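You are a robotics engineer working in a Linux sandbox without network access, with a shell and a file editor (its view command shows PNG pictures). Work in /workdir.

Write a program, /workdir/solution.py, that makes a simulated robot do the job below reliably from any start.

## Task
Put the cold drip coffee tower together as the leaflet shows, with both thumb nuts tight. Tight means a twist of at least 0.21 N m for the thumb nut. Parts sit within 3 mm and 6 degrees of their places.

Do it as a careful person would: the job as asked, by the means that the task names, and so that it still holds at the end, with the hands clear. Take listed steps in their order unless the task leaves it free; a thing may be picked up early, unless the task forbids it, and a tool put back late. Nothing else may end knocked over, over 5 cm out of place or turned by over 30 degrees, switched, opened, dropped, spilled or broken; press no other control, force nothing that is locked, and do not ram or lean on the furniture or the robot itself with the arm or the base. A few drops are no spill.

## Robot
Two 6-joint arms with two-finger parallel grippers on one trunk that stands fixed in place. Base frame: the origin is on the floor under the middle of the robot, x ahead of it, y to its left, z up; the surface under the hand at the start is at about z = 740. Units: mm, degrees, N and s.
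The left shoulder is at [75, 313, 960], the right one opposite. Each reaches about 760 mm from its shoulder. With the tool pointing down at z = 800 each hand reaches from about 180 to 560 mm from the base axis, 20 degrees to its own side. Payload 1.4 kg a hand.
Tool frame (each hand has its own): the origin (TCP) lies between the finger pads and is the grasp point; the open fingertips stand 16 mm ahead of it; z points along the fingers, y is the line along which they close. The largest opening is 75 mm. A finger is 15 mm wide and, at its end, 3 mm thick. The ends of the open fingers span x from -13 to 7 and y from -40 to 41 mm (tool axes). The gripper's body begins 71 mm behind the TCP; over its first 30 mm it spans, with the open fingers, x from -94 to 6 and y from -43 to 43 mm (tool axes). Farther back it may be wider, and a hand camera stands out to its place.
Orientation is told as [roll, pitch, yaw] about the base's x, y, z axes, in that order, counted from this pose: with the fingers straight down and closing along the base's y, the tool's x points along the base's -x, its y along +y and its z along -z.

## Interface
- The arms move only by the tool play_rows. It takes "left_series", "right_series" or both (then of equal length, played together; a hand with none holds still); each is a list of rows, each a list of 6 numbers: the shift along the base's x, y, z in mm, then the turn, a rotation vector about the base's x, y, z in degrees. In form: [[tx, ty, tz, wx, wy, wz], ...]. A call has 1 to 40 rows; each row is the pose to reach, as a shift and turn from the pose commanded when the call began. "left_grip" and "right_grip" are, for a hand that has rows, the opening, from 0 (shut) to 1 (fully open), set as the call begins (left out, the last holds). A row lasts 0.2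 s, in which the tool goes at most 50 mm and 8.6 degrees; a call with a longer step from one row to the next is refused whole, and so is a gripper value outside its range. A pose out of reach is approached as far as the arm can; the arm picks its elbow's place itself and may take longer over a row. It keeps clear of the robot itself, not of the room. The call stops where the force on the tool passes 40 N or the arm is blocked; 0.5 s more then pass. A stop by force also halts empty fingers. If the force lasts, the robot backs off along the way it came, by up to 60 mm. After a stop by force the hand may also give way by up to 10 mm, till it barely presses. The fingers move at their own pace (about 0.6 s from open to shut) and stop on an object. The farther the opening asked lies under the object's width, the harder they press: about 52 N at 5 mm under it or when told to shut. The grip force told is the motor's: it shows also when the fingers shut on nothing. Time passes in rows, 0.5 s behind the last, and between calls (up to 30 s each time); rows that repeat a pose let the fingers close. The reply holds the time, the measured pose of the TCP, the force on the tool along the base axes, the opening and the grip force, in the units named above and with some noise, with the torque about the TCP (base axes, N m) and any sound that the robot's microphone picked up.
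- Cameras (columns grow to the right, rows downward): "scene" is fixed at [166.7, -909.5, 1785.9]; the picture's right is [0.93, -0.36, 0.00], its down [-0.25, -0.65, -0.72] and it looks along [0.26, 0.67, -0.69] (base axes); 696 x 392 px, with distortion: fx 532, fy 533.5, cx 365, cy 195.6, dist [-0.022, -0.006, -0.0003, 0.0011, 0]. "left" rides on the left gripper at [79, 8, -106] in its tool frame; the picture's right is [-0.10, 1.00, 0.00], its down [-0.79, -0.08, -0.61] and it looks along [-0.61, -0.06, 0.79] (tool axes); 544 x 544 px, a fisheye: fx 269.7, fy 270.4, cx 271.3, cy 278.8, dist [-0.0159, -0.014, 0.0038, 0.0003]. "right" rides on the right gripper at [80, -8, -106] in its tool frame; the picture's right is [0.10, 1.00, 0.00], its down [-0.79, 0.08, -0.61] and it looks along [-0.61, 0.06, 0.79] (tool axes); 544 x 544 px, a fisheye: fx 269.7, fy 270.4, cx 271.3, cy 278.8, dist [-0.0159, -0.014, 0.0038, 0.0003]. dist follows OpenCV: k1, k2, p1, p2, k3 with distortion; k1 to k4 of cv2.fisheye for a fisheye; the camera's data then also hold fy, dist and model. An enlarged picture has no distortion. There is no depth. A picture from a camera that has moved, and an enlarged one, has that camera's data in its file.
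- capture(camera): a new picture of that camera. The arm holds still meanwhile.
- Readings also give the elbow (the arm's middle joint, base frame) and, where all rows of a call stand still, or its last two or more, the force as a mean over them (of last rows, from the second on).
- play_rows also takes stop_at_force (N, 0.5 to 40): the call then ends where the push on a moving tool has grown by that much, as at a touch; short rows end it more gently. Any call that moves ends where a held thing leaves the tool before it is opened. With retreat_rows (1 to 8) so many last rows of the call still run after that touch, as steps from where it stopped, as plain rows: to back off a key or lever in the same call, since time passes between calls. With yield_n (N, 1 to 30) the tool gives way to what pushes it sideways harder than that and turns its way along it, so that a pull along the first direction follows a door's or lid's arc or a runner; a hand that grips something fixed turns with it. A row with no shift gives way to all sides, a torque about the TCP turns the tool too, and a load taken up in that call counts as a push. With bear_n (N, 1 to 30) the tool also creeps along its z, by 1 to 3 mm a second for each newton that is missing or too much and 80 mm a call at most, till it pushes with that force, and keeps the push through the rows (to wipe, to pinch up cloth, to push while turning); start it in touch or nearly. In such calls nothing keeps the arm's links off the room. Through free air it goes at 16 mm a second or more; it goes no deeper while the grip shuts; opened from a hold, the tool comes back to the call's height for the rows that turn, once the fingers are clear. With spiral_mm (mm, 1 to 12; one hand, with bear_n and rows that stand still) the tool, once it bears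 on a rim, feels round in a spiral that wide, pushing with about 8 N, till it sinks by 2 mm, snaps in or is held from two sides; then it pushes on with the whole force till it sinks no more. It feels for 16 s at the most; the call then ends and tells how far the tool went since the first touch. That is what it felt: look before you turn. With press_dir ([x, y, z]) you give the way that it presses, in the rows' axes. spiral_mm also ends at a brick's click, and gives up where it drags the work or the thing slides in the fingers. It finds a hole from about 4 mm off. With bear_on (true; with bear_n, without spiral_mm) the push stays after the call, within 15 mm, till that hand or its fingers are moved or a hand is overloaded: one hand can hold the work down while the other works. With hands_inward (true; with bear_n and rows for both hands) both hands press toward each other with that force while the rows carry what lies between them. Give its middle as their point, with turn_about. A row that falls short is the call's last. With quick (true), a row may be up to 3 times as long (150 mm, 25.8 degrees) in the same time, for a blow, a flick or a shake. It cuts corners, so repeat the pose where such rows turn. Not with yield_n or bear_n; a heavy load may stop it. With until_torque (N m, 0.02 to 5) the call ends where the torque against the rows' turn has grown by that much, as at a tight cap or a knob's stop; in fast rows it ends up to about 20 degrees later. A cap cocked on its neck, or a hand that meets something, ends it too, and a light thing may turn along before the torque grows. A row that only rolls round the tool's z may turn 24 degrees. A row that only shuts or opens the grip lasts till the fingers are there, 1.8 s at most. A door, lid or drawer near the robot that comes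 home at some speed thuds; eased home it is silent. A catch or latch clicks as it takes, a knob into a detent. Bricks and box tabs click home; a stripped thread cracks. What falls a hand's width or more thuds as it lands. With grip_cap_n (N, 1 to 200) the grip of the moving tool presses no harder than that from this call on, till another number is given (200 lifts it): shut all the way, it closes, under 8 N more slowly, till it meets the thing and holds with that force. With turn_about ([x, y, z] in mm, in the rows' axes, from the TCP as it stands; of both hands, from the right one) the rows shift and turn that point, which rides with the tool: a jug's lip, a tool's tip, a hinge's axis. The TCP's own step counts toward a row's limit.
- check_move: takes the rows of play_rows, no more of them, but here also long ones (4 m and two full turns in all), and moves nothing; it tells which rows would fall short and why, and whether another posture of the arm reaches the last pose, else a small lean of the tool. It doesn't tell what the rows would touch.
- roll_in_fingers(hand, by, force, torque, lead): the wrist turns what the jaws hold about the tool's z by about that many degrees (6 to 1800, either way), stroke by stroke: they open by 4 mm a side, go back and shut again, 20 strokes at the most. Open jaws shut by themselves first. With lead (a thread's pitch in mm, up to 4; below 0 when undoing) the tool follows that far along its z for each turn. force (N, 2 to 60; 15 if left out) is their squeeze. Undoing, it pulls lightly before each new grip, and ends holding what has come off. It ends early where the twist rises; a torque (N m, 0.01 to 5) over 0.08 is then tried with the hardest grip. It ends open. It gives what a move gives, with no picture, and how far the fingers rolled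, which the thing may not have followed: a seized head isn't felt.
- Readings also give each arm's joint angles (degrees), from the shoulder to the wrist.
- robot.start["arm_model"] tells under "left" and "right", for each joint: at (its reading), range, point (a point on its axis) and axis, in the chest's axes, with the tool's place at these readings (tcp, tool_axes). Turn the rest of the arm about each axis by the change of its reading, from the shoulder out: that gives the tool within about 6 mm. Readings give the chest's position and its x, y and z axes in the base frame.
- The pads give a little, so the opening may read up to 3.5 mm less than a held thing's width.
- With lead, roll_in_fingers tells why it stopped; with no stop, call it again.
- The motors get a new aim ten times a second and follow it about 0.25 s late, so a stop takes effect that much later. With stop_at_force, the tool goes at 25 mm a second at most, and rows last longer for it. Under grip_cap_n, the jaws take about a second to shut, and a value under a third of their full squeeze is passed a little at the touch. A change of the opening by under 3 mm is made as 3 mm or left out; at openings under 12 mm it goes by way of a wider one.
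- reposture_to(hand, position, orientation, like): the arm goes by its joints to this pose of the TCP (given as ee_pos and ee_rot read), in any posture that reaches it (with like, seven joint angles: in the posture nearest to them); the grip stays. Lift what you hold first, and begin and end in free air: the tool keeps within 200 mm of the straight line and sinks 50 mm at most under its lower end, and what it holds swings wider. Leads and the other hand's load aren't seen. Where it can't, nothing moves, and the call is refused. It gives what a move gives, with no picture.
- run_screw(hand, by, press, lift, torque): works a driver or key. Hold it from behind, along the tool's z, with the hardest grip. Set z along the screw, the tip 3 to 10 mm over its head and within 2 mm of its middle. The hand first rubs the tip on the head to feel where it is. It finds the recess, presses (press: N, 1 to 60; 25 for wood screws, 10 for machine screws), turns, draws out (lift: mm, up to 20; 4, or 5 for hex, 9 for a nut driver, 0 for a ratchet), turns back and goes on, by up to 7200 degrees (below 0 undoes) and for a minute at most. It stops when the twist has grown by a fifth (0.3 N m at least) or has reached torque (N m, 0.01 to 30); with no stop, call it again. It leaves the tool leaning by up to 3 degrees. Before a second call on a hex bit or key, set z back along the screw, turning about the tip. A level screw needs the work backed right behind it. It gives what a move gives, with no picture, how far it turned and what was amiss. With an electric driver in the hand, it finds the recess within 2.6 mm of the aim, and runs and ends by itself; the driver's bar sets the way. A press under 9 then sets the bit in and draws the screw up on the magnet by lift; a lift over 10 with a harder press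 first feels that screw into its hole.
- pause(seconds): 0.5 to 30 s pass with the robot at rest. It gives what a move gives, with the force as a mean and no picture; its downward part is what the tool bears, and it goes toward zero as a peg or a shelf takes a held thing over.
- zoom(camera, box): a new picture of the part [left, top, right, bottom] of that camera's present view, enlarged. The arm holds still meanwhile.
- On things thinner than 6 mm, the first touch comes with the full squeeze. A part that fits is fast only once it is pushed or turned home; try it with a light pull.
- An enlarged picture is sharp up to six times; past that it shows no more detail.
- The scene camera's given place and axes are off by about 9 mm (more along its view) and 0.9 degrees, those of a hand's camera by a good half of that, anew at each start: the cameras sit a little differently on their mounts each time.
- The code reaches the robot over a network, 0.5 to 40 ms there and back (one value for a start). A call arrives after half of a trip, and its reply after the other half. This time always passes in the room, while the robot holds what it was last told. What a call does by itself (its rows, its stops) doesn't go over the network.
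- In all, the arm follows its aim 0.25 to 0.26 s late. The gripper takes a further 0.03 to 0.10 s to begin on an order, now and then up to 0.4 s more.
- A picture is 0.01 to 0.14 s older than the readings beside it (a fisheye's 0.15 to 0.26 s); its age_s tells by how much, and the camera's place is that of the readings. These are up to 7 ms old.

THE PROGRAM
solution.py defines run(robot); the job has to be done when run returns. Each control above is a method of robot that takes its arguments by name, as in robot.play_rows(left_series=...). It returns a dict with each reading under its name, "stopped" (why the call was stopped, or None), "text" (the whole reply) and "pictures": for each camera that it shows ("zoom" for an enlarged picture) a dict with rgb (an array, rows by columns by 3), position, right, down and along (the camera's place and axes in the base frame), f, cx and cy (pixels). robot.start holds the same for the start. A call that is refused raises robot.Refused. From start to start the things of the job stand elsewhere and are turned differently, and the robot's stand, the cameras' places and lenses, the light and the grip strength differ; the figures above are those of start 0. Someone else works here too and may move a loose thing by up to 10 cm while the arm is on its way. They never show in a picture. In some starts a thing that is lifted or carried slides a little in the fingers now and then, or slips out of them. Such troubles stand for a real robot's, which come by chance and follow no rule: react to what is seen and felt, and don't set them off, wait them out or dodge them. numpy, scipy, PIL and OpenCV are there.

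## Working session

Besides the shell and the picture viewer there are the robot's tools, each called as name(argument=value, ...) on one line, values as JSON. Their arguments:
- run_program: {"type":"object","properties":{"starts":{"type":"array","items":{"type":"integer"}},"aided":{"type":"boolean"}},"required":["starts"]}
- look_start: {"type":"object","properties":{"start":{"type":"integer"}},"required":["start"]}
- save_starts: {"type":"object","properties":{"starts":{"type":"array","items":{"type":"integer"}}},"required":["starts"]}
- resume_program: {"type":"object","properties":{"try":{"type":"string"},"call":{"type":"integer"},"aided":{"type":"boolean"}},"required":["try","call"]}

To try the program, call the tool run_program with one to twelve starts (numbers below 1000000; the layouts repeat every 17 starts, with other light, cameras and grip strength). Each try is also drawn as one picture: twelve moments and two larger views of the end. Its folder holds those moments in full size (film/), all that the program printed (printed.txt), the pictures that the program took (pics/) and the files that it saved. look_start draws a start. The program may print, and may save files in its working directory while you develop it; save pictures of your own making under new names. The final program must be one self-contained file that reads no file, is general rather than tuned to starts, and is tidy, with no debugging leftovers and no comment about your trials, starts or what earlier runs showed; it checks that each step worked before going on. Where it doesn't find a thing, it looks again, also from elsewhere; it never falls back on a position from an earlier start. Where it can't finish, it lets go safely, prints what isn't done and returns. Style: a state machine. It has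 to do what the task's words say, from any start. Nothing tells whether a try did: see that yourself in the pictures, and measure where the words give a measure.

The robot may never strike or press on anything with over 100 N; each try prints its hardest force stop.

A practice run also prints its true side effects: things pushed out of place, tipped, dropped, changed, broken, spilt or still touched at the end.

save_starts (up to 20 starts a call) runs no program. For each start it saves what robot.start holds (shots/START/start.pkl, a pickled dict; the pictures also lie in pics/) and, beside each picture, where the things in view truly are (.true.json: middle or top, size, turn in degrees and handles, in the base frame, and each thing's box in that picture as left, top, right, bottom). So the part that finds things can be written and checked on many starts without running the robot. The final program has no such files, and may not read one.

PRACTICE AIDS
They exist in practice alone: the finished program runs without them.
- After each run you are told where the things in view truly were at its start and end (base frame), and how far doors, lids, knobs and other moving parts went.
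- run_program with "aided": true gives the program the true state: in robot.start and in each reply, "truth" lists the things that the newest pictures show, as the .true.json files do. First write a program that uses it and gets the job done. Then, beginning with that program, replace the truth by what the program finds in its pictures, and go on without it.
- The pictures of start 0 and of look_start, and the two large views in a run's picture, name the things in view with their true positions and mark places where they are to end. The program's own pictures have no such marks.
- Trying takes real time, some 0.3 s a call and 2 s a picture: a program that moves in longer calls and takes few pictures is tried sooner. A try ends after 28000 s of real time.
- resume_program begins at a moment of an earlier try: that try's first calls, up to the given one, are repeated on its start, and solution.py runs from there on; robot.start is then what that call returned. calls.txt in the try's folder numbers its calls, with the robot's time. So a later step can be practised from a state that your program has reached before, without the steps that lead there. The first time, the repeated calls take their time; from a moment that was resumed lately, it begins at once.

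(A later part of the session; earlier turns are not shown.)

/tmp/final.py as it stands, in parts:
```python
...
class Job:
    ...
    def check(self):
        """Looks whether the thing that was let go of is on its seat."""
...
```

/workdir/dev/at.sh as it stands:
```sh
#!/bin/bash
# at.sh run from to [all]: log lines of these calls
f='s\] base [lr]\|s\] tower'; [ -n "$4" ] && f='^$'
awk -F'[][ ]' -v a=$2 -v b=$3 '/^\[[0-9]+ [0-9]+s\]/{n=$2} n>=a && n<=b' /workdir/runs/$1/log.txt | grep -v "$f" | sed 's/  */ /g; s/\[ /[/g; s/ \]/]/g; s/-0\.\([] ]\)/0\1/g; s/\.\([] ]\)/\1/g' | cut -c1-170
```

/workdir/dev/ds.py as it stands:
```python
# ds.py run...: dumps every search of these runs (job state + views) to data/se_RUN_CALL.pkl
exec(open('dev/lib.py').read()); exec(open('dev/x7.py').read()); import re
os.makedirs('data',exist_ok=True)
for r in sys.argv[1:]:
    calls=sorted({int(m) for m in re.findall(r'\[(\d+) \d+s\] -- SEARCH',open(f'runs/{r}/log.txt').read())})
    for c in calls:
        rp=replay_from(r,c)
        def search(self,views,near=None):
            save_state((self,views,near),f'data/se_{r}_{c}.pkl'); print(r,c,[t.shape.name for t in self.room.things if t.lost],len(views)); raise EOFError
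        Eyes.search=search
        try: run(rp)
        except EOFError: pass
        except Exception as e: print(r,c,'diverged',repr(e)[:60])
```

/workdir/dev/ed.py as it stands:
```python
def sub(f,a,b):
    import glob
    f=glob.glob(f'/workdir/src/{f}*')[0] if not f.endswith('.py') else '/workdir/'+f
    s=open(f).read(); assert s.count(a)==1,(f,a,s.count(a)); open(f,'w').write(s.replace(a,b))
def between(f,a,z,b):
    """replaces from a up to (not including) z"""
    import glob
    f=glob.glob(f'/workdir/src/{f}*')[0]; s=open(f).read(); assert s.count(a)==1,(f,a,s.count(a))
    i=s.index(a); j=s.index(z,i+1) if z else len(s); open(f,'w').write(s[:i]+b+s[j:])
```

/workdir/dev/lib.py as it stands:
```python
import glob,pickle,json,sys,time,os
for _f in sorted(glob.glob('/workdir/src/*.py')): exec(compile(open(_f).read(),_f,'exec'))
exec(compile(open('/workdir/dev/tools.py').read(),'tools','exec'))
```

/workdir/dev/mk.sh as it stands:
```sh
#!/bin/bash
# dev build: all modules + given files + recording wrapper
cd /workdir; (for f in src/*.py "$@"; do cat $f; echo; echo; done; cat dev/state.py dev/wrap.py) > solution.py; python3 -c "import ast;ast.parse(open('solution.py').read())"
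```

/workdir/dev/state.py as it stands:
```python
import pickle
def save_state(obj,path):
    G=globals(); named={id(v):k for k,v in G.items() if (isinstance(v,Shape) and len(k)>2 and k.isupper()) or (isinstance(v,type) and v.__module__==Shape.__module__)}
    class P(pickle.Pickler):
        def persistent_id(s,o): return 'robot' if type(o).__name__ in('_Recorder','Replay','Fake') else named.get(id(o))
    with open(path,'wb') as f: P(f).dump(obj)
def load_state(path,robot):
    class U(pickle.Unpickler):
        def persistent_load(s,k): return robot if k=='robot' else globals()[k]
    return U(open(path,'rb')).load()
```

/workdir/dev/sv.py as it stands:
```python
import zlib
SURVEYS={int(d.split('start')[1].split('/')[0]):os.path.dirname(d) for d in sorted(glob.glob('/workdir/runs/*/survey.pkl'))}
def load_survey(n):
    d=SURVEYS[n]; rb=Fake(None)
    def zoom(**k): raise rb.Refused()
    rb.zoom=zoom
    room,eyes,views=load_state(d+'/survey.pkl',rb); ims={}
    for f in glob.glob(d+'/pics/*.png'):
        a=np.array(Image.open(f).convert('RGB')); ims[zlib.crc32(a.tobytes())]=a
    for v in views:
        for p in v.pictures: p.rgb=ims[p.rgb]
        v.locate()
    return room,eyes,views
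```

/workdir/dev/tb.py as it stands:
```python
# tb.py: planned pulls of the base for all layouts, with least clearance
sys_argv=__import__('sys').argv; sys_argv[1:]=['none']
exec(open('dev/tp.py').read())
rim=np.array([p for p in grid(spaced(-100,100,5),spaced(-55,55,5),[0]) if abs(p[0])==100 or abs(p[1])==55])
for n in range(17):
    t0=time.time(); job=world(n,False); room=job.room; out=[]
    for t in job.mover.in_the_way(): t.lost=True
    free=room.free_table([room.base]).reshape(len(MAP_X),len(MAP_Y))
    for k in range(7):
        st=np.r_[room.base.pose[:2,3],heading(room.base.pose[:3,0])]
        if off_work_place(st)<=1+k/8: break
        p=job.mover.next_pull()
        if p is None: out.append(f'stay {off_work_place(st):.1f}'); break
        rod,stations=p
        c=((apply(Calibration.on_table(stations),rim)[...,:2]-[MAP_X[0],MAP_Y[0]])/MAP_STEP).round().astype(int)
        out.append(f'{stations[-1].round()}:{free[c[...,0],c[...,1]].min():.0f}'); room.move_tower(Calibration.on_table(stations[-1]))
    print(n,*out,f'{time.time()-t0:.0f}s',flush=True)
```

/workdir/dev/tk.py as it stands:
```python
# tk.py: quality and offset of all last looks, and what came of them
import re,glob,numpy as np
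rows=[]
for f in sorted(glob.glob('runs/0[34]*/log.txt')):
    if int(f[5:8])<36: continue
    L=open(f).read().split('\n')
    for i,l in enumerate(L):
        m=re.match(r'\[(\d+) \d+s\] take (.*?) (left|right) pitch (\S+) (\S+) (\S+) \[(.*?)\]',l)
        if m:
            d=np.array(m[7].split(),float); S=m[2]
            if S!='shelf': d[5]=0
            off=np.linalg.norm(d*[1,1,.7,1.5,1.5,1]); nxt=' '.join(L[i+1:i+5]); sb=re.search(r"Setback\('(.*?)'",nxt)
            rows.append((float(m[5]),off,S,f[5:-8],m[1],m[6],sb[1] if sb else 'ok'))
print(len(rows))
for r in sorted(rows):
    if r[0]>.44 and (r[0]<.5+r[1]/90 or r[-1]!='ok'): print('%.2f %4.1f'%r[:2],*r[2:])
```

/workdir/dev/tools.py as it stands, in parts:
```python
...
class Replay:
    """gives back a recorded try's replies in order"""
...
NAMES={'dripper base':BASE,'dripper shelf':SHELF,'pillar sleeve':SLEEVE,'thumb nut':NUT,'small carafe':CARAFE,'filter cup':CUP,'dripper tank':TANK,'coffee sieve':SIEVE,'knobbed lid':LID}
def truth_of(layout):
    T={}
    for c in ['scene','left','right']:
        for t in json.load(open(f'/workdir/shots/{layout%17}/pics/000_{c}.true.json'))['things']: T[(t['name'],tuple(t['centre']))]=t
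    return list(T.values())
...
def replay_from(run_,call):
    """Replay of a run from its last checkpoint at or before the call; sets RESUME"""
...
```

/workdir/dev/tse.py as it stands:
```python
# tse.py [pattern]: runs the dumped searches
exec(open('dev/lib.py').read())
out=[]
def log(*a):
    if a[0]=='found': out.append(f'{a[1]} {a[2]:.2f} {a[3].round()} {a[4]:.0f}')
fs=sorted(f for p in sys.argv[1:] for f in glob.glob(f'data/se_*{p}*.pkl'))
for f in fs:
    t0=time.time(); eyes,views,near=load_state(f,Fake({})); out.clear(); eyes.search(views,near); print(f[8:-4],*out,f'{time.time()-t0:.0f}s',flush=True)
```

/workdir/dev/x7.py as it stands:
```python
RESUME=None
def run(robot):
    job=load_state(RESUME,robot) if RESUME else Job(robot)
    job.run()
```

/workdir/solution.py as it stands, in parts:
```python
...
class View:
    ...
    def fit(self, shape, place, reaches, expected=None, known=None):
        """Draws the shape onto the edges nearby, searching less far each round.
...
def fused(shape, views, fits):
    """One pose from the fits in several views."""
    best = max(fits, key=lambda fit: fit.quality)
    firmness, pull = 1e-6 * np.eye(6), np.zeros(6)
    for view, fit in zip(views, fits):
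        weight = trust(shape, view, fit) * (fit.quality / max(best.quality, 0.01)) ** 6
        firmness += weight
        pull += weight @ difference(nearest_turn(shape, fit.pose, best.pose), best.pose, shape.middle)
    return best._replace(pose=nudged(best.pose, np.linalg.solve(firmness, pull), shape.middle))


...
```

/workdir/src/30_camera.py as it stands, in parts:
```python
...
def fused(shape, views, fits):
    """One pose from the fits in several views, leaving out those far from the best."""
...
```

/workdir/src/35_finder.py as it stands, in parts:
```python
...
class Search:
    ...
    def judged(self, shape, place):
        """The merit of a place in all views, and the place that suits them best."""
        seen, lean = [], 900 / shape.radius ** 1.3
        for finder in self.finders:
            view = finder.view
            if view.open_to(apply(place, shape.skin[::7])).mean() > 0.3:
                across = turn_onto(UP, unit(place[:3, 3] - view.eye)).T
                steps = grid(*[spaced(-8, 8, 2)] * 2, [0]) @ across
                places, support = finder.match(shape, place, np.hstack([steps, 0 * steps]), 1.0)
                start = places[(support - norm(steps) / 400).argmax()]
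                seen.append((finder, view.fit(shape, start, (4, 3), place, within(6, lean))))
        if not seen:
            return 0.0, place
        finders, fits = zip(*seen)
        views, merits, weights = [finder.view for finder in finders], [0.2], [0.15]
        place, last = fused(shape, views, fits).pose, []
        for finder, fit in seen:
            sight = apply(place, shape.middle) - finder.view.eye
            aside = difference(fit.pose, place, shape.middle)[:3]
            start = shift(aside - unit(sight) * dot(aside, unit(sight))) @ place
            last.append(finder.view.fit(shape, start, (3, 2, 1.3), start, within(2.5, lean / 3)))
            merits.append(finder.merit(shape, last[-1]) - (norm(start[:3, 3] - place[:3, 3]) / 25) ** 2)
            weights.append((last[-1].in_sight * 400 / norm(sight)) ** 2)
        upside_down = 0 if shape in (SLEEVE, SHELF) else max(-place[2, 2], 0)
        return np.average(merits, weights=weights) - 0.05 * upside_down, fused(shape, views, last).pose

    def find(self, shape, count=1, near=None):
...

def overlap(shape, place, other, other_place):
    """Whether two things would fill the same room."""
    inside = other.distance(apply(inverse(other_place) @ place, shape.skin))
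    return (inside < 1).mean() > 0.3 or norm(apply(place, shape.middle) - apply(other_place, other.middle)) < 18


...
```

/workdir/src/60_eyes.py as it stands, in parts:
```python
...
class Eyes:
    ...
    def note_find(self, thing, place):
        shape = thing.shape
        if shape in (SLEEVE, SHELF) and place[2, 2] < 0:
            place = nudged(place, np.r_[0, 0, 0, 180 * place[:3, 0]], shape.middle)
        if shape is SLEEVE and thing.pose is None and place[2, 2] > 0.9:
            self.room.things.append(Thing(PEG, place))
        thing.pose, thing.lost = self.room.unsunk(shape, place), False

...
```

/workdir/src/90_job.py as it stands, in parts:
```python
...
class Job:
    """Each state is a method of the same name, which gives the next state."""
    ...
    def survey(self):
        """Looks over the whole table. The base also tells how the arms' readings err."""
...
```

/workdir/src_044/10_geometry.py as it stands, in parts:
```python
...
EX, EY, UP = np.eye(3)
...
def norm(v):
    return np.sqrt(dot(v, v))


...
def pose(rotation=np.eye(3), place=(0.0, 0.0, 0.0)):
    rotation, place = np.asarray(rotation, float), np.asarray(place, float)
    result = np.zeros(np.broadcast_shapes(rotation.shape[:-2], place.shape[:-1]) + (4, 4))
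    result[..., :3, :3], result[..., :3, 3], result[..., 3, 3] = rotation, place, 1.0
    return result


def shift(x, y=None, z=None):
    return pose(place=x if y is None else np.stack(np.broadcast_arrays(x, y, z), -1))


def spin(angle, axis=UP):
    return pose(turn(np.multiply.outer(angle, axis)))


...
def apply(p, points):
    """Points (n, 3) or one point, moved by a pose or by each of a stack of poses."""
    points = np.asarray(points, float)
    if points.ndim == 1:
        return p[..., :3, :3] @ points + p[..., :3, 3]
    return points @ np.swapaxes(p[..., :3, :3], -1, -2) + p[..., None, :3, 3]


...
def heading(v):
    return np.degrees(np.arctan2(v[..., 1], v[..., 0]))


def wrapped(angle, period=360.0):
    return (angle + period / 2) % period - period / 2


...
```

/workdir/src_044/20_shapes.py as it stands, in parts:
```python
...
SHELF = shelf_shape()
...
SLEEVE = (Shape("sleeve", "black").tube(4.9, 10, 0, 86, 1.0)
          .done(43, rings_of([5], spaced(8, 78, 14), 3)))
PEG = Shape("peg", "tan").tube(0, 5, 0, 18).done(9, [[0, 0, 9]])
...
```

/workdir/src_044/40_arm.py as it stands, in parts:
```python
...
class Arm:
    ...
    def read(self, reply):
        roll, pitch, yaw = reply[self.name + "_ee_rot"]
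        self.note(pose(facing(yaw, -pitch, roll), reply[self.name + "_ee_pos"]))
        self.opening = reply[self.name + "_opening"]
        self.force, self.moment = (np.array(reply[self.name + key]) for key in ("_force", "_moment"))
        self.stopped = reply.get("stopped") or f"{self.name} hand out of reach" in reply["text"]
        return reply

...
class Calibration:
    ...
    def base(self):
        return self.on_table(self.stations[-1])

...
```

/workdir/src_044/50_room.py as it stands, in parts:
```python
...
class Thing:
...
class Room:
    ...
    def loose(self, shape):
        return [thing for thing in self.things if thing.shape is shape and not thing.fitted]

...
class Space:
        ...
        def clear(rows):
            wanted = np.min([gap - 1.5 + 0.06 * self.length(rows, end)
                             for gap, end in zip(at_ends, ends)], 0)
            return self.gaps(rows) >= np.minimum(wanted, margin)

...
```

```bash
cd /workdir && export OMP_NUM_THREADS=1 OPENBLAS_NUM_THREADS=1; python3 dev/ds.py 044_start55 044_start56 044_start67 044_start54 2>&1 | tr '\n' ';' | cut -c1-900; sed -i "s/if a\[0\]=='found': out.append(f'{a\[1\]}/if a[0] in('found','again'): out.append(f'{a[0][0]}:{a[1]}/" dev/tse.py; (python3 dev/ts.py 19 20 21 22 25 > /tmp/ts1.txt 2>&1 &) ; python3 dev/tse.py 044 | sed 's/  */ /g; s/\. / /g; s/\.\]/]/g'; sleep 200; cat /tmp/ts1.txt
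```

```text
044_start55 211 ['carafe'] 3;044_start55 329 ['sleeve'] 3;044_start55 843 ['sleeve'] 3;044_start55 1152 ['sleeve'] 3;044_start55 1180 ['sleeve'] 6;044_start55 1426 ['sleeve'] 3;044_start55 1463 ['sleeve'] 3;044_start55 1754 ['filter cup'] 3;044_start55 1775 ['filter cup'] 8;044_start55 1959 ['sieve'] 3;044_start55 2050 ['sleeve'] 3;044_start55 2073 ['sleeve'] 8;044_start55 2243 ['sleeve'] 3;044_start55 2267 ['sleeve'] 8;044_start55 2363 ['sleeve'] 3;044_start55 2485 ['sleeve'] 3;044_start55 2507 ['sleeve'] 8;044_start55 2604 ['sleeve'] 3;044_start55 2633 ['sleeve'] 3;044_start55 2680 ['sleeve'] 3;044_start55 2701 ['sleeve'] 6;044_start55 2775 ['sleeve'] 3;044_start55 2917 ['sleeve'] 3;044_start55 2939 ['sleeve'] 7;044_start55 3024 ['sleeve'] 3;044_start56 297 ['sleeve'] 3;044_start56 727 ['sleeve'] 3;044_start67 894 ['thumb nut'] 3;044_start54 403 ['sleeve'] 3;044_start54 1298 ['thumb nu
044_start54_1298 f:thumb nut 0.72 [401 404 744] 1 2s
044_start54_403 a:sleeve 0.80 [386 262 788] 179 f:sleeve 0.77 [293 394 745] 90 3s
044_start55_1152 1s
044_start55_1180 f:sleeve 0.84 [ 418 -199 785] 180 10s
044_start55_1426 f:sleeve 0.76 [ 299 -307 744] 90 4s
044_start55_1463 f:sleeve 0.72 [ 291 -304 743] 91 2s
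044_start55_1754 6s
044_start55_1775 f:filter cup 0.50 [ 601 -157 771] 1 25s
044_start55_1959 f:sieve 0.76 [ 448 -232 765] 0 3s
044_start55_2050 2s
044_start55_2073 f:sleeve 0.64 [294 302 769] 90 12s
044_start55_211 f:carafe 0.58 [485 -99 781] 1 2s
044_start55_2243 2s
044_start55_2267 12s
044_start55_2363 2s
044_start55_2485 2s
044_start55_2507 10s
044_start55_2604 f:sleeve 0.57 [ 577 -126 781] 46 2s
044_start55_2633 f:sleeve 0.48 [679 -88 773] 69 3s
044_start55_2680 1s
044_start55_2701 6s
044_start55_2775 2s
044_start55_2917 1s
044_start55_2939 8s
044_start55_3024 1s
044_start55_329 a:sleeve 0.71 [ 420 -266 787] 179 f:sleeve 0.61 [ 412 -199 790] 1 2s
044_start55_843 a:sleeve 0.81 [412 398 780] 177 f:sleeve 0.54 [285 307 753] 92 2s
044_start56_297 f:sleeve 0.77 [402 205 796] 2 a:sleeve 0.71 [413 272 796] 0 2s
044_start56_727 f:sleeve 0.81 [407 203 791] 180 2s
044_start67_894 f:thumb nut 0.63 [ 476 -271 760] 3 2s
Traceback (most recent call last):
  File "/workdir/dev/ts.py", line 5, in <module>
    t0=time.time(); room,eyes,views=load_survey(n); views=[v for i,v in enumerate(views) if i%4]
                                    ~~~~~~~~~~~^^^
  File "<string>", line 11, in load_survey
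KeyError: 2875565416
```

```bash
cd /workdir && export OMP_NUM_THREADS=1 OPENBLAS_NUM_THREADS=1; python3 - <<'E'
exec(open('/workdir/dev/ed.py').read())
sub('35',"""        upside_down = 0 if shape in (SLEEVE, SHELF) else max(-place[2, 2], 0)
        return np.average(merits, weights=weights) - 0.05 * upside_down, fused(shape, views, last).pose
""","""        return np.average(merits, weights=weights) - oddness(shape, place), fused(shape, views, last).pose
""")
sub('35',"def overlap(shape","""def oddness(shape, place):
    \"\"\"A little for a thing that is upside down, and more for a sleeve that neither stands nor lies.\"\"\"
    if shape is SLEEVE:
        return 0.3 * abs(place[2, 2]) * norm(place[:2, 2])
    return 0 if shape is SHELF else 0.05 * max(-place[2, 2], 0)


def overlap(shape""")
sub('60',"""        if shape is SLEEVE and thing.pose is None and place[2, 2] > 0.9:
            self.room.things.append(Thing(PEG, place))
""","""        if shape is SLEEVE and place[2, 2] > 0.9:
            for peg in self.room.loose(PEG):
                peg.pose = place if norm((peg.pose - place)[:2, 3]) < 35 else peg.pose
            if thing.pose is None:
                self.room.things.append(Thing(PEG, place))
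""")
E
cat > dev/tsv.py <<'E'
# tsv.py run...: replays the first survey and compares with the truth
exec(open('dev/lib.py').read()); exec(open('dev/x7.py').read())
M=[]
def log(*a):
    if a[0]=='found': M.append(a[2])
for r in sys.argv[1:]:
    n=int(r.split('start')[1]); rp=Replay(r); job=Job(rp); M.clear(); t0=time.time(); job.survey(); eyes=job.eyes
    T=truth_of(n); tb=[t for t in T if t['name']=='dripper base'][0]; cb=np.r_[tb['centre'][:2],740]
    G=shift(eyes.base.pose[:3,3])@spin(wrapped(heading(eyes.base.pose[:3,0])-tb['yaw'],180))@shift(-cb); out=[]
    for th in job.room.things[1:14]:
        if th.lost: out.append('MISS '+th.shape.name); continue
        e=min(norm(apply(G,t['centre'])-apply(th.pose,UP*th.shape.height/2)) for t in T if NAMES.get(t['name']) is th.shape); out.append(f'{e:.0f}')
    print(r,*out,'|',*[f'{m*100:.0f}' for m in M],f'{time.time()-t0:.0f}s',flush=True)
E
(python3 dev/tsv.py 044_start{51,54,55} 040_start35 > /tmp/a.txt 2>&1 &); python3 dev/tsv.py 044_start{56,67} 040_start{45,48}; sleep 20; cat /tmp/a.txt; df -h /workdir | tail -1
```

```text
044_start56 1 3 3 3 2 2 4 3 3 4 2 2 3 | 58 68 82 79 85 81 77 73 70 72 63 78 61 100s
044_start67 1 1 2 5 3 4 1 1 1 1 3 2 1 | 46 57 82 76 81 79 73 71 64 69 67 68 52 115s
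040_start45 1 2 2 1 2 1 2 2 2 2 1 4 2 | 54 64 79 78 83 80 76 72 68 73 66 71 67 114s
040_start48 2 2 3 3 3 2 5 2 4 1 2 1 3 | 53 66 81 78 79 76 73 66 62 62 61 67 58 100s
044_start51 1 0 2 5 1 1 3 1 2 1 1 1 1 | 57 58 82 81 81 79 79 76 70 71 70 70 68 99s
044_start54 1 2 1 1 2 2 1 1 2 1 1 2 2 | 55 63 82 80 85 82 77 76 69 70 66 73 54 113s
044_start55 2 3 2 2 2 2 3 3 4 2 3 3 4 | 54 61 80 79 81 81 80 77 71 73 64 74 64 107s
040_start35 3 3 2 3 2 3 3 1 4 1 2 4 5 | 52 58 81 81 83 83 80 76 73 66 59 73 62 106s
/dev/vda        252G   13G   69G  16% /
```

```bash
cd /workdir && bash dev/at.sh 044_start51 1130 1290 | grep -v -- '-- \|support' | cut -c1-130 | head -70; bash dev/at.sh 044_start54 368 392 | grep -v -- '-- \|support' | cut -c1-130;  bash dev/at.sh 044_start56 930 960 | grep -v -- 'support' | cut -c1-130
```

```text
[1131 1166s] take thumb nut right pitch 40.0 0.71 1.0 [-3 -0.2 -6.3 -1.9 4.2 -5.1] [1.4 56.6 75.9 6.1 -24.9 -29.7]
[1133 1170s] arrived [-0.3 0.8 -0.9 0.1 -0.3 -0.1]
[1134 1171s] gripped 26.6 [0.4 0 -0.1 -0.1 -0.1 -0.1]
[1152 1184s] held [0.78, 0.7] [0.7, 0.65] [1.2 -1.2 -0.1 -1.4 -0.4] [0.7 -1 0.3] [-0.7 0.9 0.5] 26.6
[1152 1184s] line up [-7.5 0.7 -22.7 0.9 0 0]
[1163 1187s] held [0.8, 0.71] [0.71, 0.62] [-0.1 0.5 -0.2 0.2 0] [0.5 -1 0.3] [-0.2 -1.2 -0.3] 26.6
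[1163 1187s] line up [0.7 -0.8 0.4 -0.2 0.3 0]
[1178 1192s] held [0.79, 0.71] [0.71, 0.63] [0 0.2 -0.1 0.2 0.1] [0.6 -1.2 0.4] [-0.1 -1.5 -0.5] 26.6
[1178 1192s] line up [0.3 -0.4 0 -0.3 -0.7 0]
[1179 1194s] nut down 11 [-1.1 1.3 10.7] [1.3 0.8 0 0.6 0.5 0.2] [0.7 -0.1 0.6]
[1180 1196s] nut down 8 [-0.2 -0.2 10.5] [1.1 0.8 -3 0.7 1.2 0.1] [-0.9 -0.4 -0.2]
[1181 1197s] nut down 4 [-0.1 -0.5 6.7] [0.7 1.1 -2.9 0.3 1.5 0.1] [0.3 0.1 0]
[1182 1198s] nut down -2 [0.6 -0.1 6.6] [0.7 0.5 -8.9 -0.2 1.4 -0.1] [0.8 -0.4 3.3]
[1183 1202s] first 135 [0.6 -1.8 6.6] [-1 -0.5 -9.3 -0.9 1.4 -0.1] [-0.6 -0.6 2.5] [-8 9 1]
[1184 1206s] first 135 [-0.2 -4.4 6.9] [-3.3 0.1 -9.7 -0.8 2.1 0.2] [0 -1.1 3.6] [-5 7 0]
[1185 1209s] first 135 [-2.1 -4.4 7.6] [-3.5 2 -9.9 -0.9 2.2 0.3] [0.1 -1.8 0.2] [-1 -3 1]
[1186 1213s] first 135 [-4.2 -3.4 7.9] [-2.7 3.8 -10.1 -0.3 2.5 0.1] [-0.3 -0.9 2.4] [-2 5 -1]
[1187 1214s] pulled 9.16 [0.5 0.3 -0.9]
[1187 1214s] SETBACK Setback('the thumb nut has not caught the thread') 
[1206 1231s] held [0.8, 0.74] [0.72, 0.84] [0.5 -1.6 0.4 -0.5 -0.1] [0.4 -0.1 0] [-2.4 5.1 0.6] 26.6
[1206 1231s] line up [-0.6 2.4 -20 1 -1.5 0]
[1219 1235s] held [0.81, 0.73] [0.71, 0.68] [0.4 -0.4 0.1 -0.2 -0.1] [-0.1 0.4 -0.1] [-0.9 2.3 0.4] 26.6
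[1219 1235s] line up [0 0 -1 -0.1 0 0]
[1220 1238s] nut down 11 [0.2 -0.2 9.6] [-0.4 -0.1 1.1 0 0.3 0] [-2.2 -2.2 -1.7]
[1221 1238s] nut down 8 [0.2 0 8.4] [-0.4 -0.4 -0.7 0.1 0.5 0.1] [0.3 -0.9 -0.1]
[1222 1240s] nut down 4 [0.3 -0.5 7.7] [-0.9 -0.6 -4.4 -0.2 0.8 0.2] [0.7 -0.6 3.1]
[1223 1241s] nut down -2 [0.8 -0.1 7.6] [-1 -1.2 -10 -0.5 1.1 -0.2] [-0.1 -0.8 3.9]
[1224 1245s] first 135 [3.5 -3.7 7.7] [-2.8 -3.3 -10.4 -1.5 1.2 -0.5] [1.7 -0.2 3.8] [-7 9 -1]
[1225 1249s] first 135 [3.3 -6 7.6] [-4.6 -3.3 -10.6 -1.5 1.9 0.1] [-0.3 -0.6 2.4] [-8 11 -1]
[1226 1252s] first 135 [1.3 -7.8 8.3] [-6.7 -1.2 -10.9 -1.9 2.3 0.2] [-1.1 -1.6 0.4] [0 -4 -1]
[1227 1256s] first 135 [-0.5 -10.2 4.9] [-9.1 -0.2 -7.5 -1 3 0.4] [1.4 1.3 0.8] [-4 -4 1]
[1228 1258s] pulled 10.54 [0.8 4.7 1.2]
[1228 1258s] SETBACK Setback('the thumb nut has not caught the thread') 
[1243 1266s] held [0.85, 0.72] [0.72, 0.76] [-0.5 1 -0.4 -4 -1] [0.8 -1.6 0.4] [-2.4 6.2 0.6] 26.6
[1243 1266s] line up [1.1 -0.9 -17.1 4.7 -0.2 0]
[1256 1271s] held [0.84, 0.73] [0.72, 0.69] [0.1 0 0 -0.8 -0.4] [0.6 -1.4 0.3] [0.2 -0.5 -0.1] 26.6
[1256 1271s] line up [0 -0.4 -1.7 0.2 0.1 0]
[1257 1273s] nut down 11 [-0.2 0.1 11.3] [-0.2 0.3 -0.7 0.4 0.5 0] [0 -0.3 -0.5]
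[1258 1274s] nut down 8 [0.3 -0.1 9] [-0.4 0.1 -1 0.2 0.5 -0.3] [-4.5 -0.6 -1.7]
[1259 1276s] nut down 4 [-0.3 -0.5 6.9] [-1.1 0.5 -3.2 0 0.5 -0.1] [0.4 -0.3 0.4]
[1260 1277s] nut down -2 [0.4 -0.1 6.1] [-0.9 -0.2 -9.1 -0.5 0.4 0.4] [2.8 -1.1 6]
[1261 1281s] first 135 [0.2 -0.2 6.6] [0 0 -9 -0.8 0.3 -0.5] [-1.5 -3.3 4.4] [2 -2 1]
[1262 1285s] first 135 [-0.5 -0.5 6.6] [-0.2 0.8 -9.2 -0.9 0.8 -0.6] [-2.6 -1.5 4.2] [-21 11 0]
[1263 1288s] first 135 [-1.6 -2.1 7.5] [-1.7 1.7 -9.7 -0.7 1.1 -0.3] [-3.3 -2.8 2.8] [-8 -13 -2]
[1264 1292s] first 135 [-1.2 -2.1 7.3] [-1.5 1 -9.6 -0.4 1.5 -0.8] [-1.6 -0.5 2.8] [-16 0 0]
[1265 1294s] pulled 1.98 [0.1 -2 -6.8]
[1277 1296s] over [0.81, 0.79] [1.0, 0.48] [-1.1 0.6 7.3 0.4 0.8] [0.7 -2 6.7 -2.2 -0.7]
[1277 1296s] check thumb nut 0.81 [0.3 0.1 7.1] 0.09
[1286 1312s] gripped 26.6 [0.2 0.9 1.9 0.5 -0.3 0.1] [0 8 -1]
[1287 1325s] stroke True 156 [-0.9 -0.5 -1.9 0.3 0.2 -0.4] [8 -1 8]
[370 290s] over [0.86, 0.55] [0.94, 0.88] [0.6 -1.4 0 -1.6 -0.2] [1.4 -0.7 102.1 -5.6 7.7]
[370 290s] check sleeve 0.86 [14 1.5 10] 8.74
[370 290s] move sleeve 9.85 [329.6 62.2 814.5] 8.74 to [328.7 54.6 762] 0.0 False
[374 296s] take sleeve left pitch 80.0 0.87 1.0 [-0.3 -9.1 -9.3 -8 -1.6 1] [-22.4 18.9 150.5 -45.1 56.2 33.4]
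[378 304s] arrived [0.5 0.7 0.3 0.2 0.1 0]
[379 305s] gripped 18.2 [0.7 0.1 0 0 -0.1 0]
[391 313s] held [0.82, 0.81] [0.72, 0.77] [-0.6 1.6 0.7 4.2 0.3] [0.1 2.9 -0.4] [0.8 0.7 -0.8] 17.8
[391 313s] line up [8.8 -3 -22.2 -4 -0.6 0]
[391 313s] SETBACK Setback('the sleeve has turned too far in the fingers') 
[936 798s] held [0.81, 0.85] [0.72, 0.62] [0 0.1 0 0.1 0] [-0.3 0.4 -0.1] [0.2 0.1 0.1] 28.3
[936 798s] line up [-0.4 0 0.8 -0.1 0 0.1]
[936 798s] -- INSERT
[937 800s] down 3 [0.1 -0.2 3.8] [-0.2 0 -0.7 -0.3 0 -0.4] [1.1 -1.8 1.1] 28.3
[938 801s] down 0 [-0.6 1.6 1.5] [1.7 0.8 -1.6 -0.2 0.1 0] [3.3 -3.3 0.7] 28.5
[939 802s] down -4 [-0.5 0.3 -0.5] [1.7 0.9 -3.8 0 0.3 0.1] [-1.9 2.2 -2.5] 28.5
[940 804s] down -9 [0.5 -0.5 -5.3] [1.2 0.5 -3.7 0.1 0.3 0.1] [-2.3 0 -1.6] 28.6
[941 805s] down -14 [-0.7 0.1 -8.1] [0.7 1 -6.2 0.1 0.4 0] [1.7 -0.3 1.4] 28.7
[942 807s] down -25 [-1.9 -0.3 -13.5] [0.7 2 -12.2 1 0.8 -0.1] [-0.4 0.7 4.4] 29.4
[943 808s] down -11.5 [-1.7 0.6 -9.6] [1.3 2 -1.9 0.2 0.4 -0.1] [1.1 -0.4 -1.7] 29.5
[944 817s] stirred [-2.6 2 -11.2] [2.4 1.6 -8.5 1.3 0.1 0.3]
[945 819s] down -25 [-2.8 1.9 -12.5] [2.5 2.4 -13.2 1.6 0.2 0.4] [-0.5 2.3 3.4] 32.2
[946 821s] SETBACK Setback('the shelf has slipped out of the fingers') 
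[946 821s] -- RECOVER
[949 825s] -- CHOOSE
[949 825s] -- CHECK
```

```bash
cd /workdir && python3 dev/final.py /tmp/f.py; bash dev/mk.sh dev/x7.py; export OMP_NUM_THREADS=1 OPENBLAS_NUM_THREADS=1; cat > /tmp/t.py <<'E'
exec(open('dev/lib.py').read()); exec(open('dev/x7.py').read())
def log(*a):
    if a[0] in('over','check','--'): print(*[np.round(x,1) if isinstance(x,np.ndarray) else x for x in a])
Job.in_doubt=False; Job.leeway=1.0
for r,c in(('044_start55',535),('044_start55',1582),('044_start54',350)):
    rp=replay_from(r,c); job=load_state(RESUME,rp)
    try: print(job.state, job.check())
    except Exception as e: print(repr(e))
E
grep -- "-- CHECK" runs/044_start54/log.txt | sed -n 2p; python3 /tmp/t.py 2>&1 | cut -c1-200
```

```text
unused in search {'merit'}
undefined set()
never used set() set() set() {'force'}
2970 lines; 4 over 110
[360 290s] -- CHECK
over [np.float64(0.8548917592428461), np.float64(0.8637411959104885)] [np.float64(0.9285714285714286), np.float64(0.9008264462809916)] [ 0.4 -2.5 -0.9 -1.9  0. ] [ 0.3 -0.4 -1.1 -0.5  1.7]
check sleeve 0.8637411959104885 [-0.7 -0.1  0.3] 0.7583014210799447
State.CHECK State.CHOOSE
over [np.float64(0.5990179220042554), np.float64(0.7750184154098462)] [np.float64(0.247787610619469), np.float64(0.8305785123966942)] [-11.4  -9.4  78.1  -5.9   8.7] [ 0.9 -0.7 -0.2 -1.1 -0.6]
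check sleeve 0.7750184154098462 [-0.1 -1.1 -0.2] 1.2469194887578732
State.CHECK State.CHOOSE
AssertionError((276, 'check_move', 'capture'))
```

```bash
cd /workdir && python3 - <<'E'
exec(open('/workdir/dev/ed.py').read())
sub('30',"    best = max(fits, key=lambda fit: fit.quality)\n","    best = max(fits, key=lambda fit: fit.quality * min(1.0, 0.6 + fit.in_sight))\n")
E
bash dev/mk.sh dev/x7.py; python3 -c "import ast;ast.parse(open('/workdir/solution.py').read())"
```

```text
(no output)
```

run_program(starts=[55,73,76,71,64,58])

```text
start 55: the program ran to its end; ended at 1699 s after 1568 calls; force stops 1, the hardest at 40 N; side effects: none; picture: runs/045_start55/film.png
truly, at the start (base frame, mm): dripper base middle [499.0, 115.0, 853.0], turned -15.0 degrees; pillar sleeve middle [408.0, 392.0, 791.0], turned -79.0 degrees; pillar sleeve middle [428.0, -243.0, 791.0], turned -90.0 degrees; dripper shelf middle [613.0, 362.0, 754.0], turned -77.0 degrees; pillar sleeve middle [422.0, 324.0, 791.0], turned -79.0 degrees; pillar sleeve middle [428.0, -173.0, 791.0], turned -90.0 degrees; dripper shelf middle [520.0, 343.0, 754.0], turned -80.0 degrees; small carafe middle [508.0, -80.0, 781.0], turned -72.0 degrees; filter cup middle [649.0, -219.0, 776.0], turned -162.0 degrees; coffee sieve middle [568.0, -173.0, 772.0], turned -90.0 degrees; dripper tank middle [648.0, -97.0, 789.0], turned -31.0 degrees; knobbed lid middle [498.0, -274.0, 763.0], turned 75.0 degrees; thumb nut middle [388.0, 259.0, 751.0], turned 151.0 degrees; thumb nut middle [372.0, -27.0, 748.0], turned -120.0 degrees; dripper frame board middle [520.0, 343.0, 753.0], turned -79.0 degrees; dripper cup board middle [528.0, -173.0, 753.0], turned -90.0 degrees
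truly, at the end (base frame, mm): dripper base middle [304.0, 21.0, 853.0], turned -136.0 degrees; pillar sleeve middle [355.0, 72.0, 903.0], turned 175.0 degrees; pillar sleeve middle [252.0, -28.0, 903.0], turned -107.0 degrees; dripper shelf middle [304.0, 21.0, 952.0], turned -136.0 degrees; pillar sleeve middle [355.0, 72.0, 805.0], turned 152.0 degrees; pillar sleeve middle [253.0, -29.0, 805.0], turned -29.0 degrees; dripper shelf middle [303.0, 22.0, 854.0], turned -136.0 degrees; small carafe middle [303.0, 22.0, 795.0], turned -147.0 degrees; filter cup middle [303.0, 22.0, 866.0], turned 160.0 degrees; coffee sieve middle [302.0, 23.0, 888.0], turned -73.0 degrees; dripper tank middle [305.0, 22.0, 977.0], turned -1.0 degrees; knobbed lid middle [306.0, 22.0, 1025.0], turned 123.0 degrees; thumb nut middle [355.0, 72.0, 966.0], turned -98.0 degrees; thumb nut middle [252.0, -29.0, 966.0], turned 39.0 degrees; dripper frame board middle [520.0, 343.0, 753.0], turned -79.0 degrees; dripper cup board middle [528.0, -173.0, 753.0], turned -90.0 degrees

start 73: the program ran to its end; ended at 1777 s after 1703 calls; force stops 0; side effects: none; picture: runs/045_start73/film.png
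truly, at the start (base frame, mm): dripper base middle [462.0, -70.0, 853.0], turned 98.0 degrees; pillar sleeve middle [418.0, 246.0, 791.0], turned -92.0 degrees; pillar sleeve middle [420.0, -370.0, 791.0], turned -90.0 degrees; dripper shelf middle [663.0, 245.0, 753.0], turned -27.0 degrees; pillar sleeve middle [415.0, 176.0, 791.0], turned -92.0 degrees; pillar sleeve middle [420.0, -300.0, 791.0], turned -90.0 degrees; dripper shelf middle [515.0, 173.0, 754.0], turned -93.0 degrees; small carafe middle [510.0, -235.0, 781.0], turned -90.0 degrees; filter cup middle [643.0, -453.0, 766.0], turned 18.0 degrees; coffee sieve middle [560.0, -300.0, 772.0], turned -90.0 degrees; dripper tank middle [692.0, -266.0, 781.0], turned 125.0 degrees; knobbed lid middle [523.0, -417.0, 762.0], turned -114.0 degrees; thumb nut middle [386.0, 136.0, 756.0], turned 24.0 degrees; thumb nut middle [391.0, -421.0, 751.0], turned -13.0 degrees; dripper frame board middle [515.0, 173.0, 753.0], turned -92.0 degrees; dripper cup board middle [520.0, -300.0, 753.0], turned -90.0 degrees
truly, at the end (base frame, mm): dripper base middle [312.0, -9.0, 853.0], turned 91.0 degrees; pillar sleeve middle [311.0, 63.0, 903.0], turned -128.0 degrees; pillar sleeve middle [312.0, -81.0, 903.0], turned -31.0 degrees; dripper shelf middle [312.0, -9.0, 952.0], turned -89.0 degrees; pillar sleeve middle [311.0, 63.0, 805.0], turned 166.0 degrees; pillar sleeve middle [313.0, -80.0, 805.0], turned 27.0 degrees; dripper shelf middle [312.0, -9.0, 854.0], turned -90.0 degrees; small carafe middle [313.0, -8.0, 795.0], turned -128.0 degrees; filter cup middle [313.0, -9.0, 866.0], turned 138.0 degrees; coffee sieve middle [313.0, -8.0, 888.0], turned -57.0 degrees; dripper tank middle [312.0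, -8.0, 977.0], turned -163.0 degrees; knobbed lid middle [312.0, -7.0, 1025.0], turned -10.0 degrees; thumb nut middle [311.0, 63.0, 966.0], turned -135.0 degrees; thumb nut middle [313.0, -81.0, 966.0], turned -113.0 degrees; dripper cup board middle [520.0, -300.0, 753.0], turned -90.0 degrees; dripper frame board middle [514.0, 176.0, 753.0], turned -93.0 degrees

start 76: the program ran to its end; ended at 1815 s after 1724 calls; force stops 0; side effects: none; picture: runs/045_start76/film.png
truly, at the start (base frame, mm): dripper base middle [486.0, -161.0, 853.0], turned -89.0 degrees; pillar sleeve middle [403.0, 178.0, 791.0], turned -94.0 degrees; pillar sleeve middle [424.0, -481.0, 791.0], turned -87.0 degrees; dripper shelf middle [623.0, 57.0, 754.0], turned -101.0 degrees; pillar sleeve middle [399.0, 108.0, 791.0], turned -94.0 degrees; pillar sleeve middle [420.0, -412.0, 791.0], turned -87.0 degrees; dripper shelf middle [521.0, 149.0, 754.0], turned 82.0 degrees; small carafe middle [507.0, -342.0, 781.0], turned -87.0 degrees; filter cup middle [341.0, -326.0, 766.0], turned -151.0 degrees; coffee sieve middle [504.0, -436.0, 772.0], turned 23.0 degrees; dripper tank middle [695.0, -363.0, 773.0], turned 102.0 degrees; knobbed lid middle [516.0, -525.0, 762.0], turned 39.0 degrees; thumb nut middle [422.0, 8.0, 756.0], turned -87.0 degrees; thumb nut middle [576.0, -325.0, 756.0], turned 86.0 degrees; dripper frame board middle [498.0, 101.0, 753.0], turned -94.0 degrees; dripper cup board middle [520.0, -407.0, 753.0], turned -87.0 degrees
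truly, at the end (base frame, mm): dripper base middle [285.0, -8.0, 853.0], turned -77.0 degrees; pillar sleeve middle [269.0, 62.0, 903.0], turned -107.0 degrees; pillar sleeve middle [300.0, -78.0, 805.0], turned 2.0 degrees; dripper shelf middle [285.0, -8.0, 952.0], turned -77.0 degrees; pillar sleeve middle [269.0, 62.0, 805.0], turned -170.0 degrees; pillar sleeve middle [301.0, -78.0, 903.0], turned -17.0 degrees; dripper shelf middle [284.0, -8.0, 854.0], turned 103.0 degrees; small carafe middle [285.0, -8.0, 795.0], turned 44.0 degrees; filter cup middle [284.0, -7.0, 866.0], turned 4.0 degrees; coffee sieve middle [284.0, -6.0, 888.0], turned 83.0 degrees; dripper tank middle [286.0, -8.0, 977.0], turned 178.0 degrees; knobbed lid middle [287.0, -7.0, 1025.0], turned 138.0 degrees; thumb nut middle [301.0, -78.0, 966.0], turned 26.0 degrees; thumb nut middle [269.0, 62.0, 966.0], turned 152.0 degrees; dripper cup board middle [520.0, -407.0, 753.0], turned -87.0 degrees; dripper frame board middle [498.0, 101.0, 753.0], turned -94.0 degrees

start 71: the program ran to its end; ended at 1732 s after 1675 calls; force stops 0; side effects: none; picture: runs/045_start71/film.png
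truly, at the start (base frame, mm): dripper base middle [489.0, -52.0, 853.0], turned -95.0 degrees; pillar sleeve middle [388.0, 255.0, 791.0], turned -90.0 degrees; pillar sleeve middle [430.0, -384.0, 791.0], turned -92.0 degrees; dripper shelf middle [609.0, 274.0, 754.0], turned 86.0 degrees; pillar sleeve middle [388.0, 185.0, 791.0], turned -90.0 degrees; pillar sleeve middle [432.0, -314.0, 791.0], turned -92.0 degrees; dripper shelf middle [488.0, 186.0, 754.0], turned -91.0 degrees; small carafe middle [524.0, -252.0, 781.0], turned -92.0 degrees; filter cup middle [634.0, -409.0, 776.0], turned -48.0 degrees; coffee sieve middle [572.0, -318.0, 772.0], turned -92.0 degrees; dripper tank middle [656.0, -264.0, 789.0], turned 23.0 degrees; knobbed lid middle [527.0, -397.0, 763.0], turned -158.0 degrees; thumb nut middle [605.0, 63.0, 753.0], turned 4.0 degrees; thumb nut middle [500.0, -316.0, 756.0], turned 23.0 degrees; dripper frame board middle [488.0, 186.0, 753.0], turned -90.0 degrees; dripper cup board middle [532.0, -317.0, 753.0], turned -92.0 degrees
truly, at the end (base frame, mm): dripper base middle [314.0, -34.0, 853.0], turned -103.0 degrees; pillar sleeve middle [331.0, 36.0, 903.0], turned -133.0 degrees; pillar sleeve middle [299.0, -104.0, 903.0], turned -47.0 degrees; dripper shelf middle [315.0, -34.0, 952.0], turned 77.0 degrees; pillar sleeve middle [331.0, 36.0, 805.0], turned 164.0 degrees; pillar sleeve middle [299.0, -104.0, 805.0], turned 8.0 degrees; dripper shelf middle [314.0, -34.0, 854.0], turned -103.0 degrees; small carafe middle [315.0, -33.0, 795.0], turned -113.0 degrees; filter cup middle [315.0, -35.0, 866.0], turned -92.0 degrees; coffee sieve middle [315.0, -34.0, 888.0], turned -19.0 degrees; dripper tank middle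 [316.0, -34.0, 977.0], turned 63.0 degrees; knobbed lid middle [317.0, -33.0, 1025.0], turned -94.0 degrees; thumb nut middle [330.0, 36.0, 966.0], turned 56.0 degrees; thumb nut middle [299.0, -104.0, 966.0], turned -161.0 degrees; dripper cup board middle [532.0, -317.0, 753.0], turned -91.0 degrees; dripper frame board middle [488.0, 186.0, 753.0], turned -90.0 degrees

start 64: the program ran to its end; ended at 1692 s after 1718 calls; force stops 0; side effects: drip carafe broken; picture: runs/045_start64/film.png
truly, at the start (base frame, mm): dripper base middle [470.0, -62.0, 853.0], turned 83.0 degrees; pillar sleeve middle [397.0, 264.0, 791.0], turned -81.0 degrees; pillar sleeve middle [420.0, -370.0, 791.0], turned -90.0 degrees; dripper shelf middle [601.0, 226.0, 754.0], turned -79.0 degrees; pillar sleeve middle [408.0, 195.0, 791.0], turned -81.0 degrees; pillar sleeve middle [420.0, -300.0, 791.0], turned -90.0 degrees; dripper shelf middle [507.0, 211.0, 754.0], turned -82.0 degrees; small carafe middle [510.0, -235.0, 781.0], turned -90.0 degrees; filter cup middle [601.0, -392.0, 776.0], turned 25.0 degrees; coffee sieve middle [560.0, -300.0, 772.0], turned -90.0 degrees; dripper tank middle [620.0, -88.0, 768.0], turned 152.0 degrees; knobbed lid middle [518.0, -402.0, 763.0], turned 101.0 degrees; thumb nut middle [453.0, 126.0, 756.0], turned 144.0 degrees; thumb nut middle [493.0, -295.0, 756.0], turned -34.0 degrees; dripper cup board middle [520.0, -300.0, 753.0], turned -90.0 degrees; dripper frame board middle [507.0, 211.0, 753.0], turned -81.0 degrees
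truly, at the end (base frame, mm): dripper base middle [331.0, -5.0, 856.0], turned 78.0 degrees; pillar sleeve middle [345.0, 63.0, 908.0], turned -124.0 degrees; pillar sleeve middle [317.0, -74.0, 805.0], turned -31.0 degrees; dripper shelf middle [330.0, -9.0, 954.0], turned -102.0 degrees; pillar sleeve middle [346.0, 67.0, 810.0], turned -178.0 degrees; pillar sleeve middle [316.0, -77.0, 903.0], turned -67.0 degrees; dripper shelf middle [331.0, -6.0, 857.0], turned -102.0 degrees; filter cup middle [331.0, -7.0, 869.0], turned 26.0 degrees; coffee sieve middle [331.0, -9.0, 890.0], turned -64.0 degrees; dripper tank middle [330.0, -9.0, 979.0], turned 51.0 degrees; knobbed lid middle [331.0, -10.0, 1028.0], turned 158.0 degrees; thumb nut middle [345.0, 61.0, 971.0], turned -108.0 degrees; thumb nut middle [316.0, -80.0, 966.0], turned 164.0 degrees; dripper cup board middle [513.0, -289.0, 753.0], turned -94.0 degrees; dripper frame board middle [508.0, 212.0, 753.0], turned -81.0 degrees

start 58: the program ran to its end; ended at 1690 s after 1714 calls; force stops 0; side effects: none; picture: runs/045_start58/film.png
truly, at the start (base frame, mm): dripper base middle [486.0, 36.0, 853.0], turned 29.0 degrees; pillar sleeve middle [478.0, 389.0, 791.0], turned -98.0 degrees; pillar sleeve middle [482.0, -287.0, 791.0], turned -92.0 degrees; dripper shelf middle [710.0, 325.0, 754.0], turned -178.0 degrees; pillar sleeve middle [469.0, 320.0, 791.0], turned -98.0 degrees; pillar sleeve middle [484.0, -217.0, 791.0], turned -92.0 degrees; dripper shelf middle [554.0, 388.0, 754.0], turned 74.0 degrees; small carafe middle [576.0, -154.0, 781.0], turned -92.0 degrees; filter cup middle [685.0, -253.0, 776.0], turned 150.0 degrees; coffee sieve middle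 [438.0, -145.0, 769.0], turned 80.0 degrees; dripper tank middle [676.0, -157.0, 789.0], turned -92.0 degrees; knobbed lid middle [555.0, -297.0, 763.0], turned -1.0 degrees; thumb nut middle [487.0, 251.0, 756.0], turned 87.0 degrees; thumb nut middle [437.0, -298.0, 751.0], turned 104.0 degrees; dripper frame board middle [568.0, 307.0, 753.0], turned -98.0 degrees; dripper cup board middle [584.0, -220.0, 753.0], turned -92.0 degrees
truly, at the end (base frame, mm): dripper base middle [339.0, 0.0, 853.0], turned 83.0 degrees; pillar sleeve middle [348.0, 71.0, 903.0], turned -158.0 degrees; pillar sleeve middle [330.0, -72.0, 903.0], turned -47.0 degrees; dripper shelf middle [339.0, -1.0, 952.0], turned 83.0 degrees; pillar sleeve middle [348.0, 71.0, 805.0], turned 159.0 degrees; pillar sleeve middle [330.0, -72.0, 805.0], turned -3.0 degrees; dripper shelf middle [339.0, 0.0, 854.0], turned 83.0 degrees; small carafe middle [339.0, -1.0, 795.0], turned -99.0 degrees; filter cup middle [339.0, 1.0, 866.0], turned 145.0 degrees; coffee sieve middle [340.0, 1.0, 888.0], turned 94.0 degrees; dripper tank middle [340.0, 0.0, 977.0], turned -50.0 degrees; knobbed lid middle [340.0, 0.0, 1025.0], turned 45.0 degrees; thumb nut middle [348.0, 71.0, 966.0], turned -164.0 degrees; thumb nut middle [330.0, -72.0, 966.0], turned -53.0 degrees; dripper frame board middle [568.0, 307.0, 753.0], turned -98.0 degrees; dripper cup board middle [584.0, -220.0, 753.0], turned -92.0 degrees
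```

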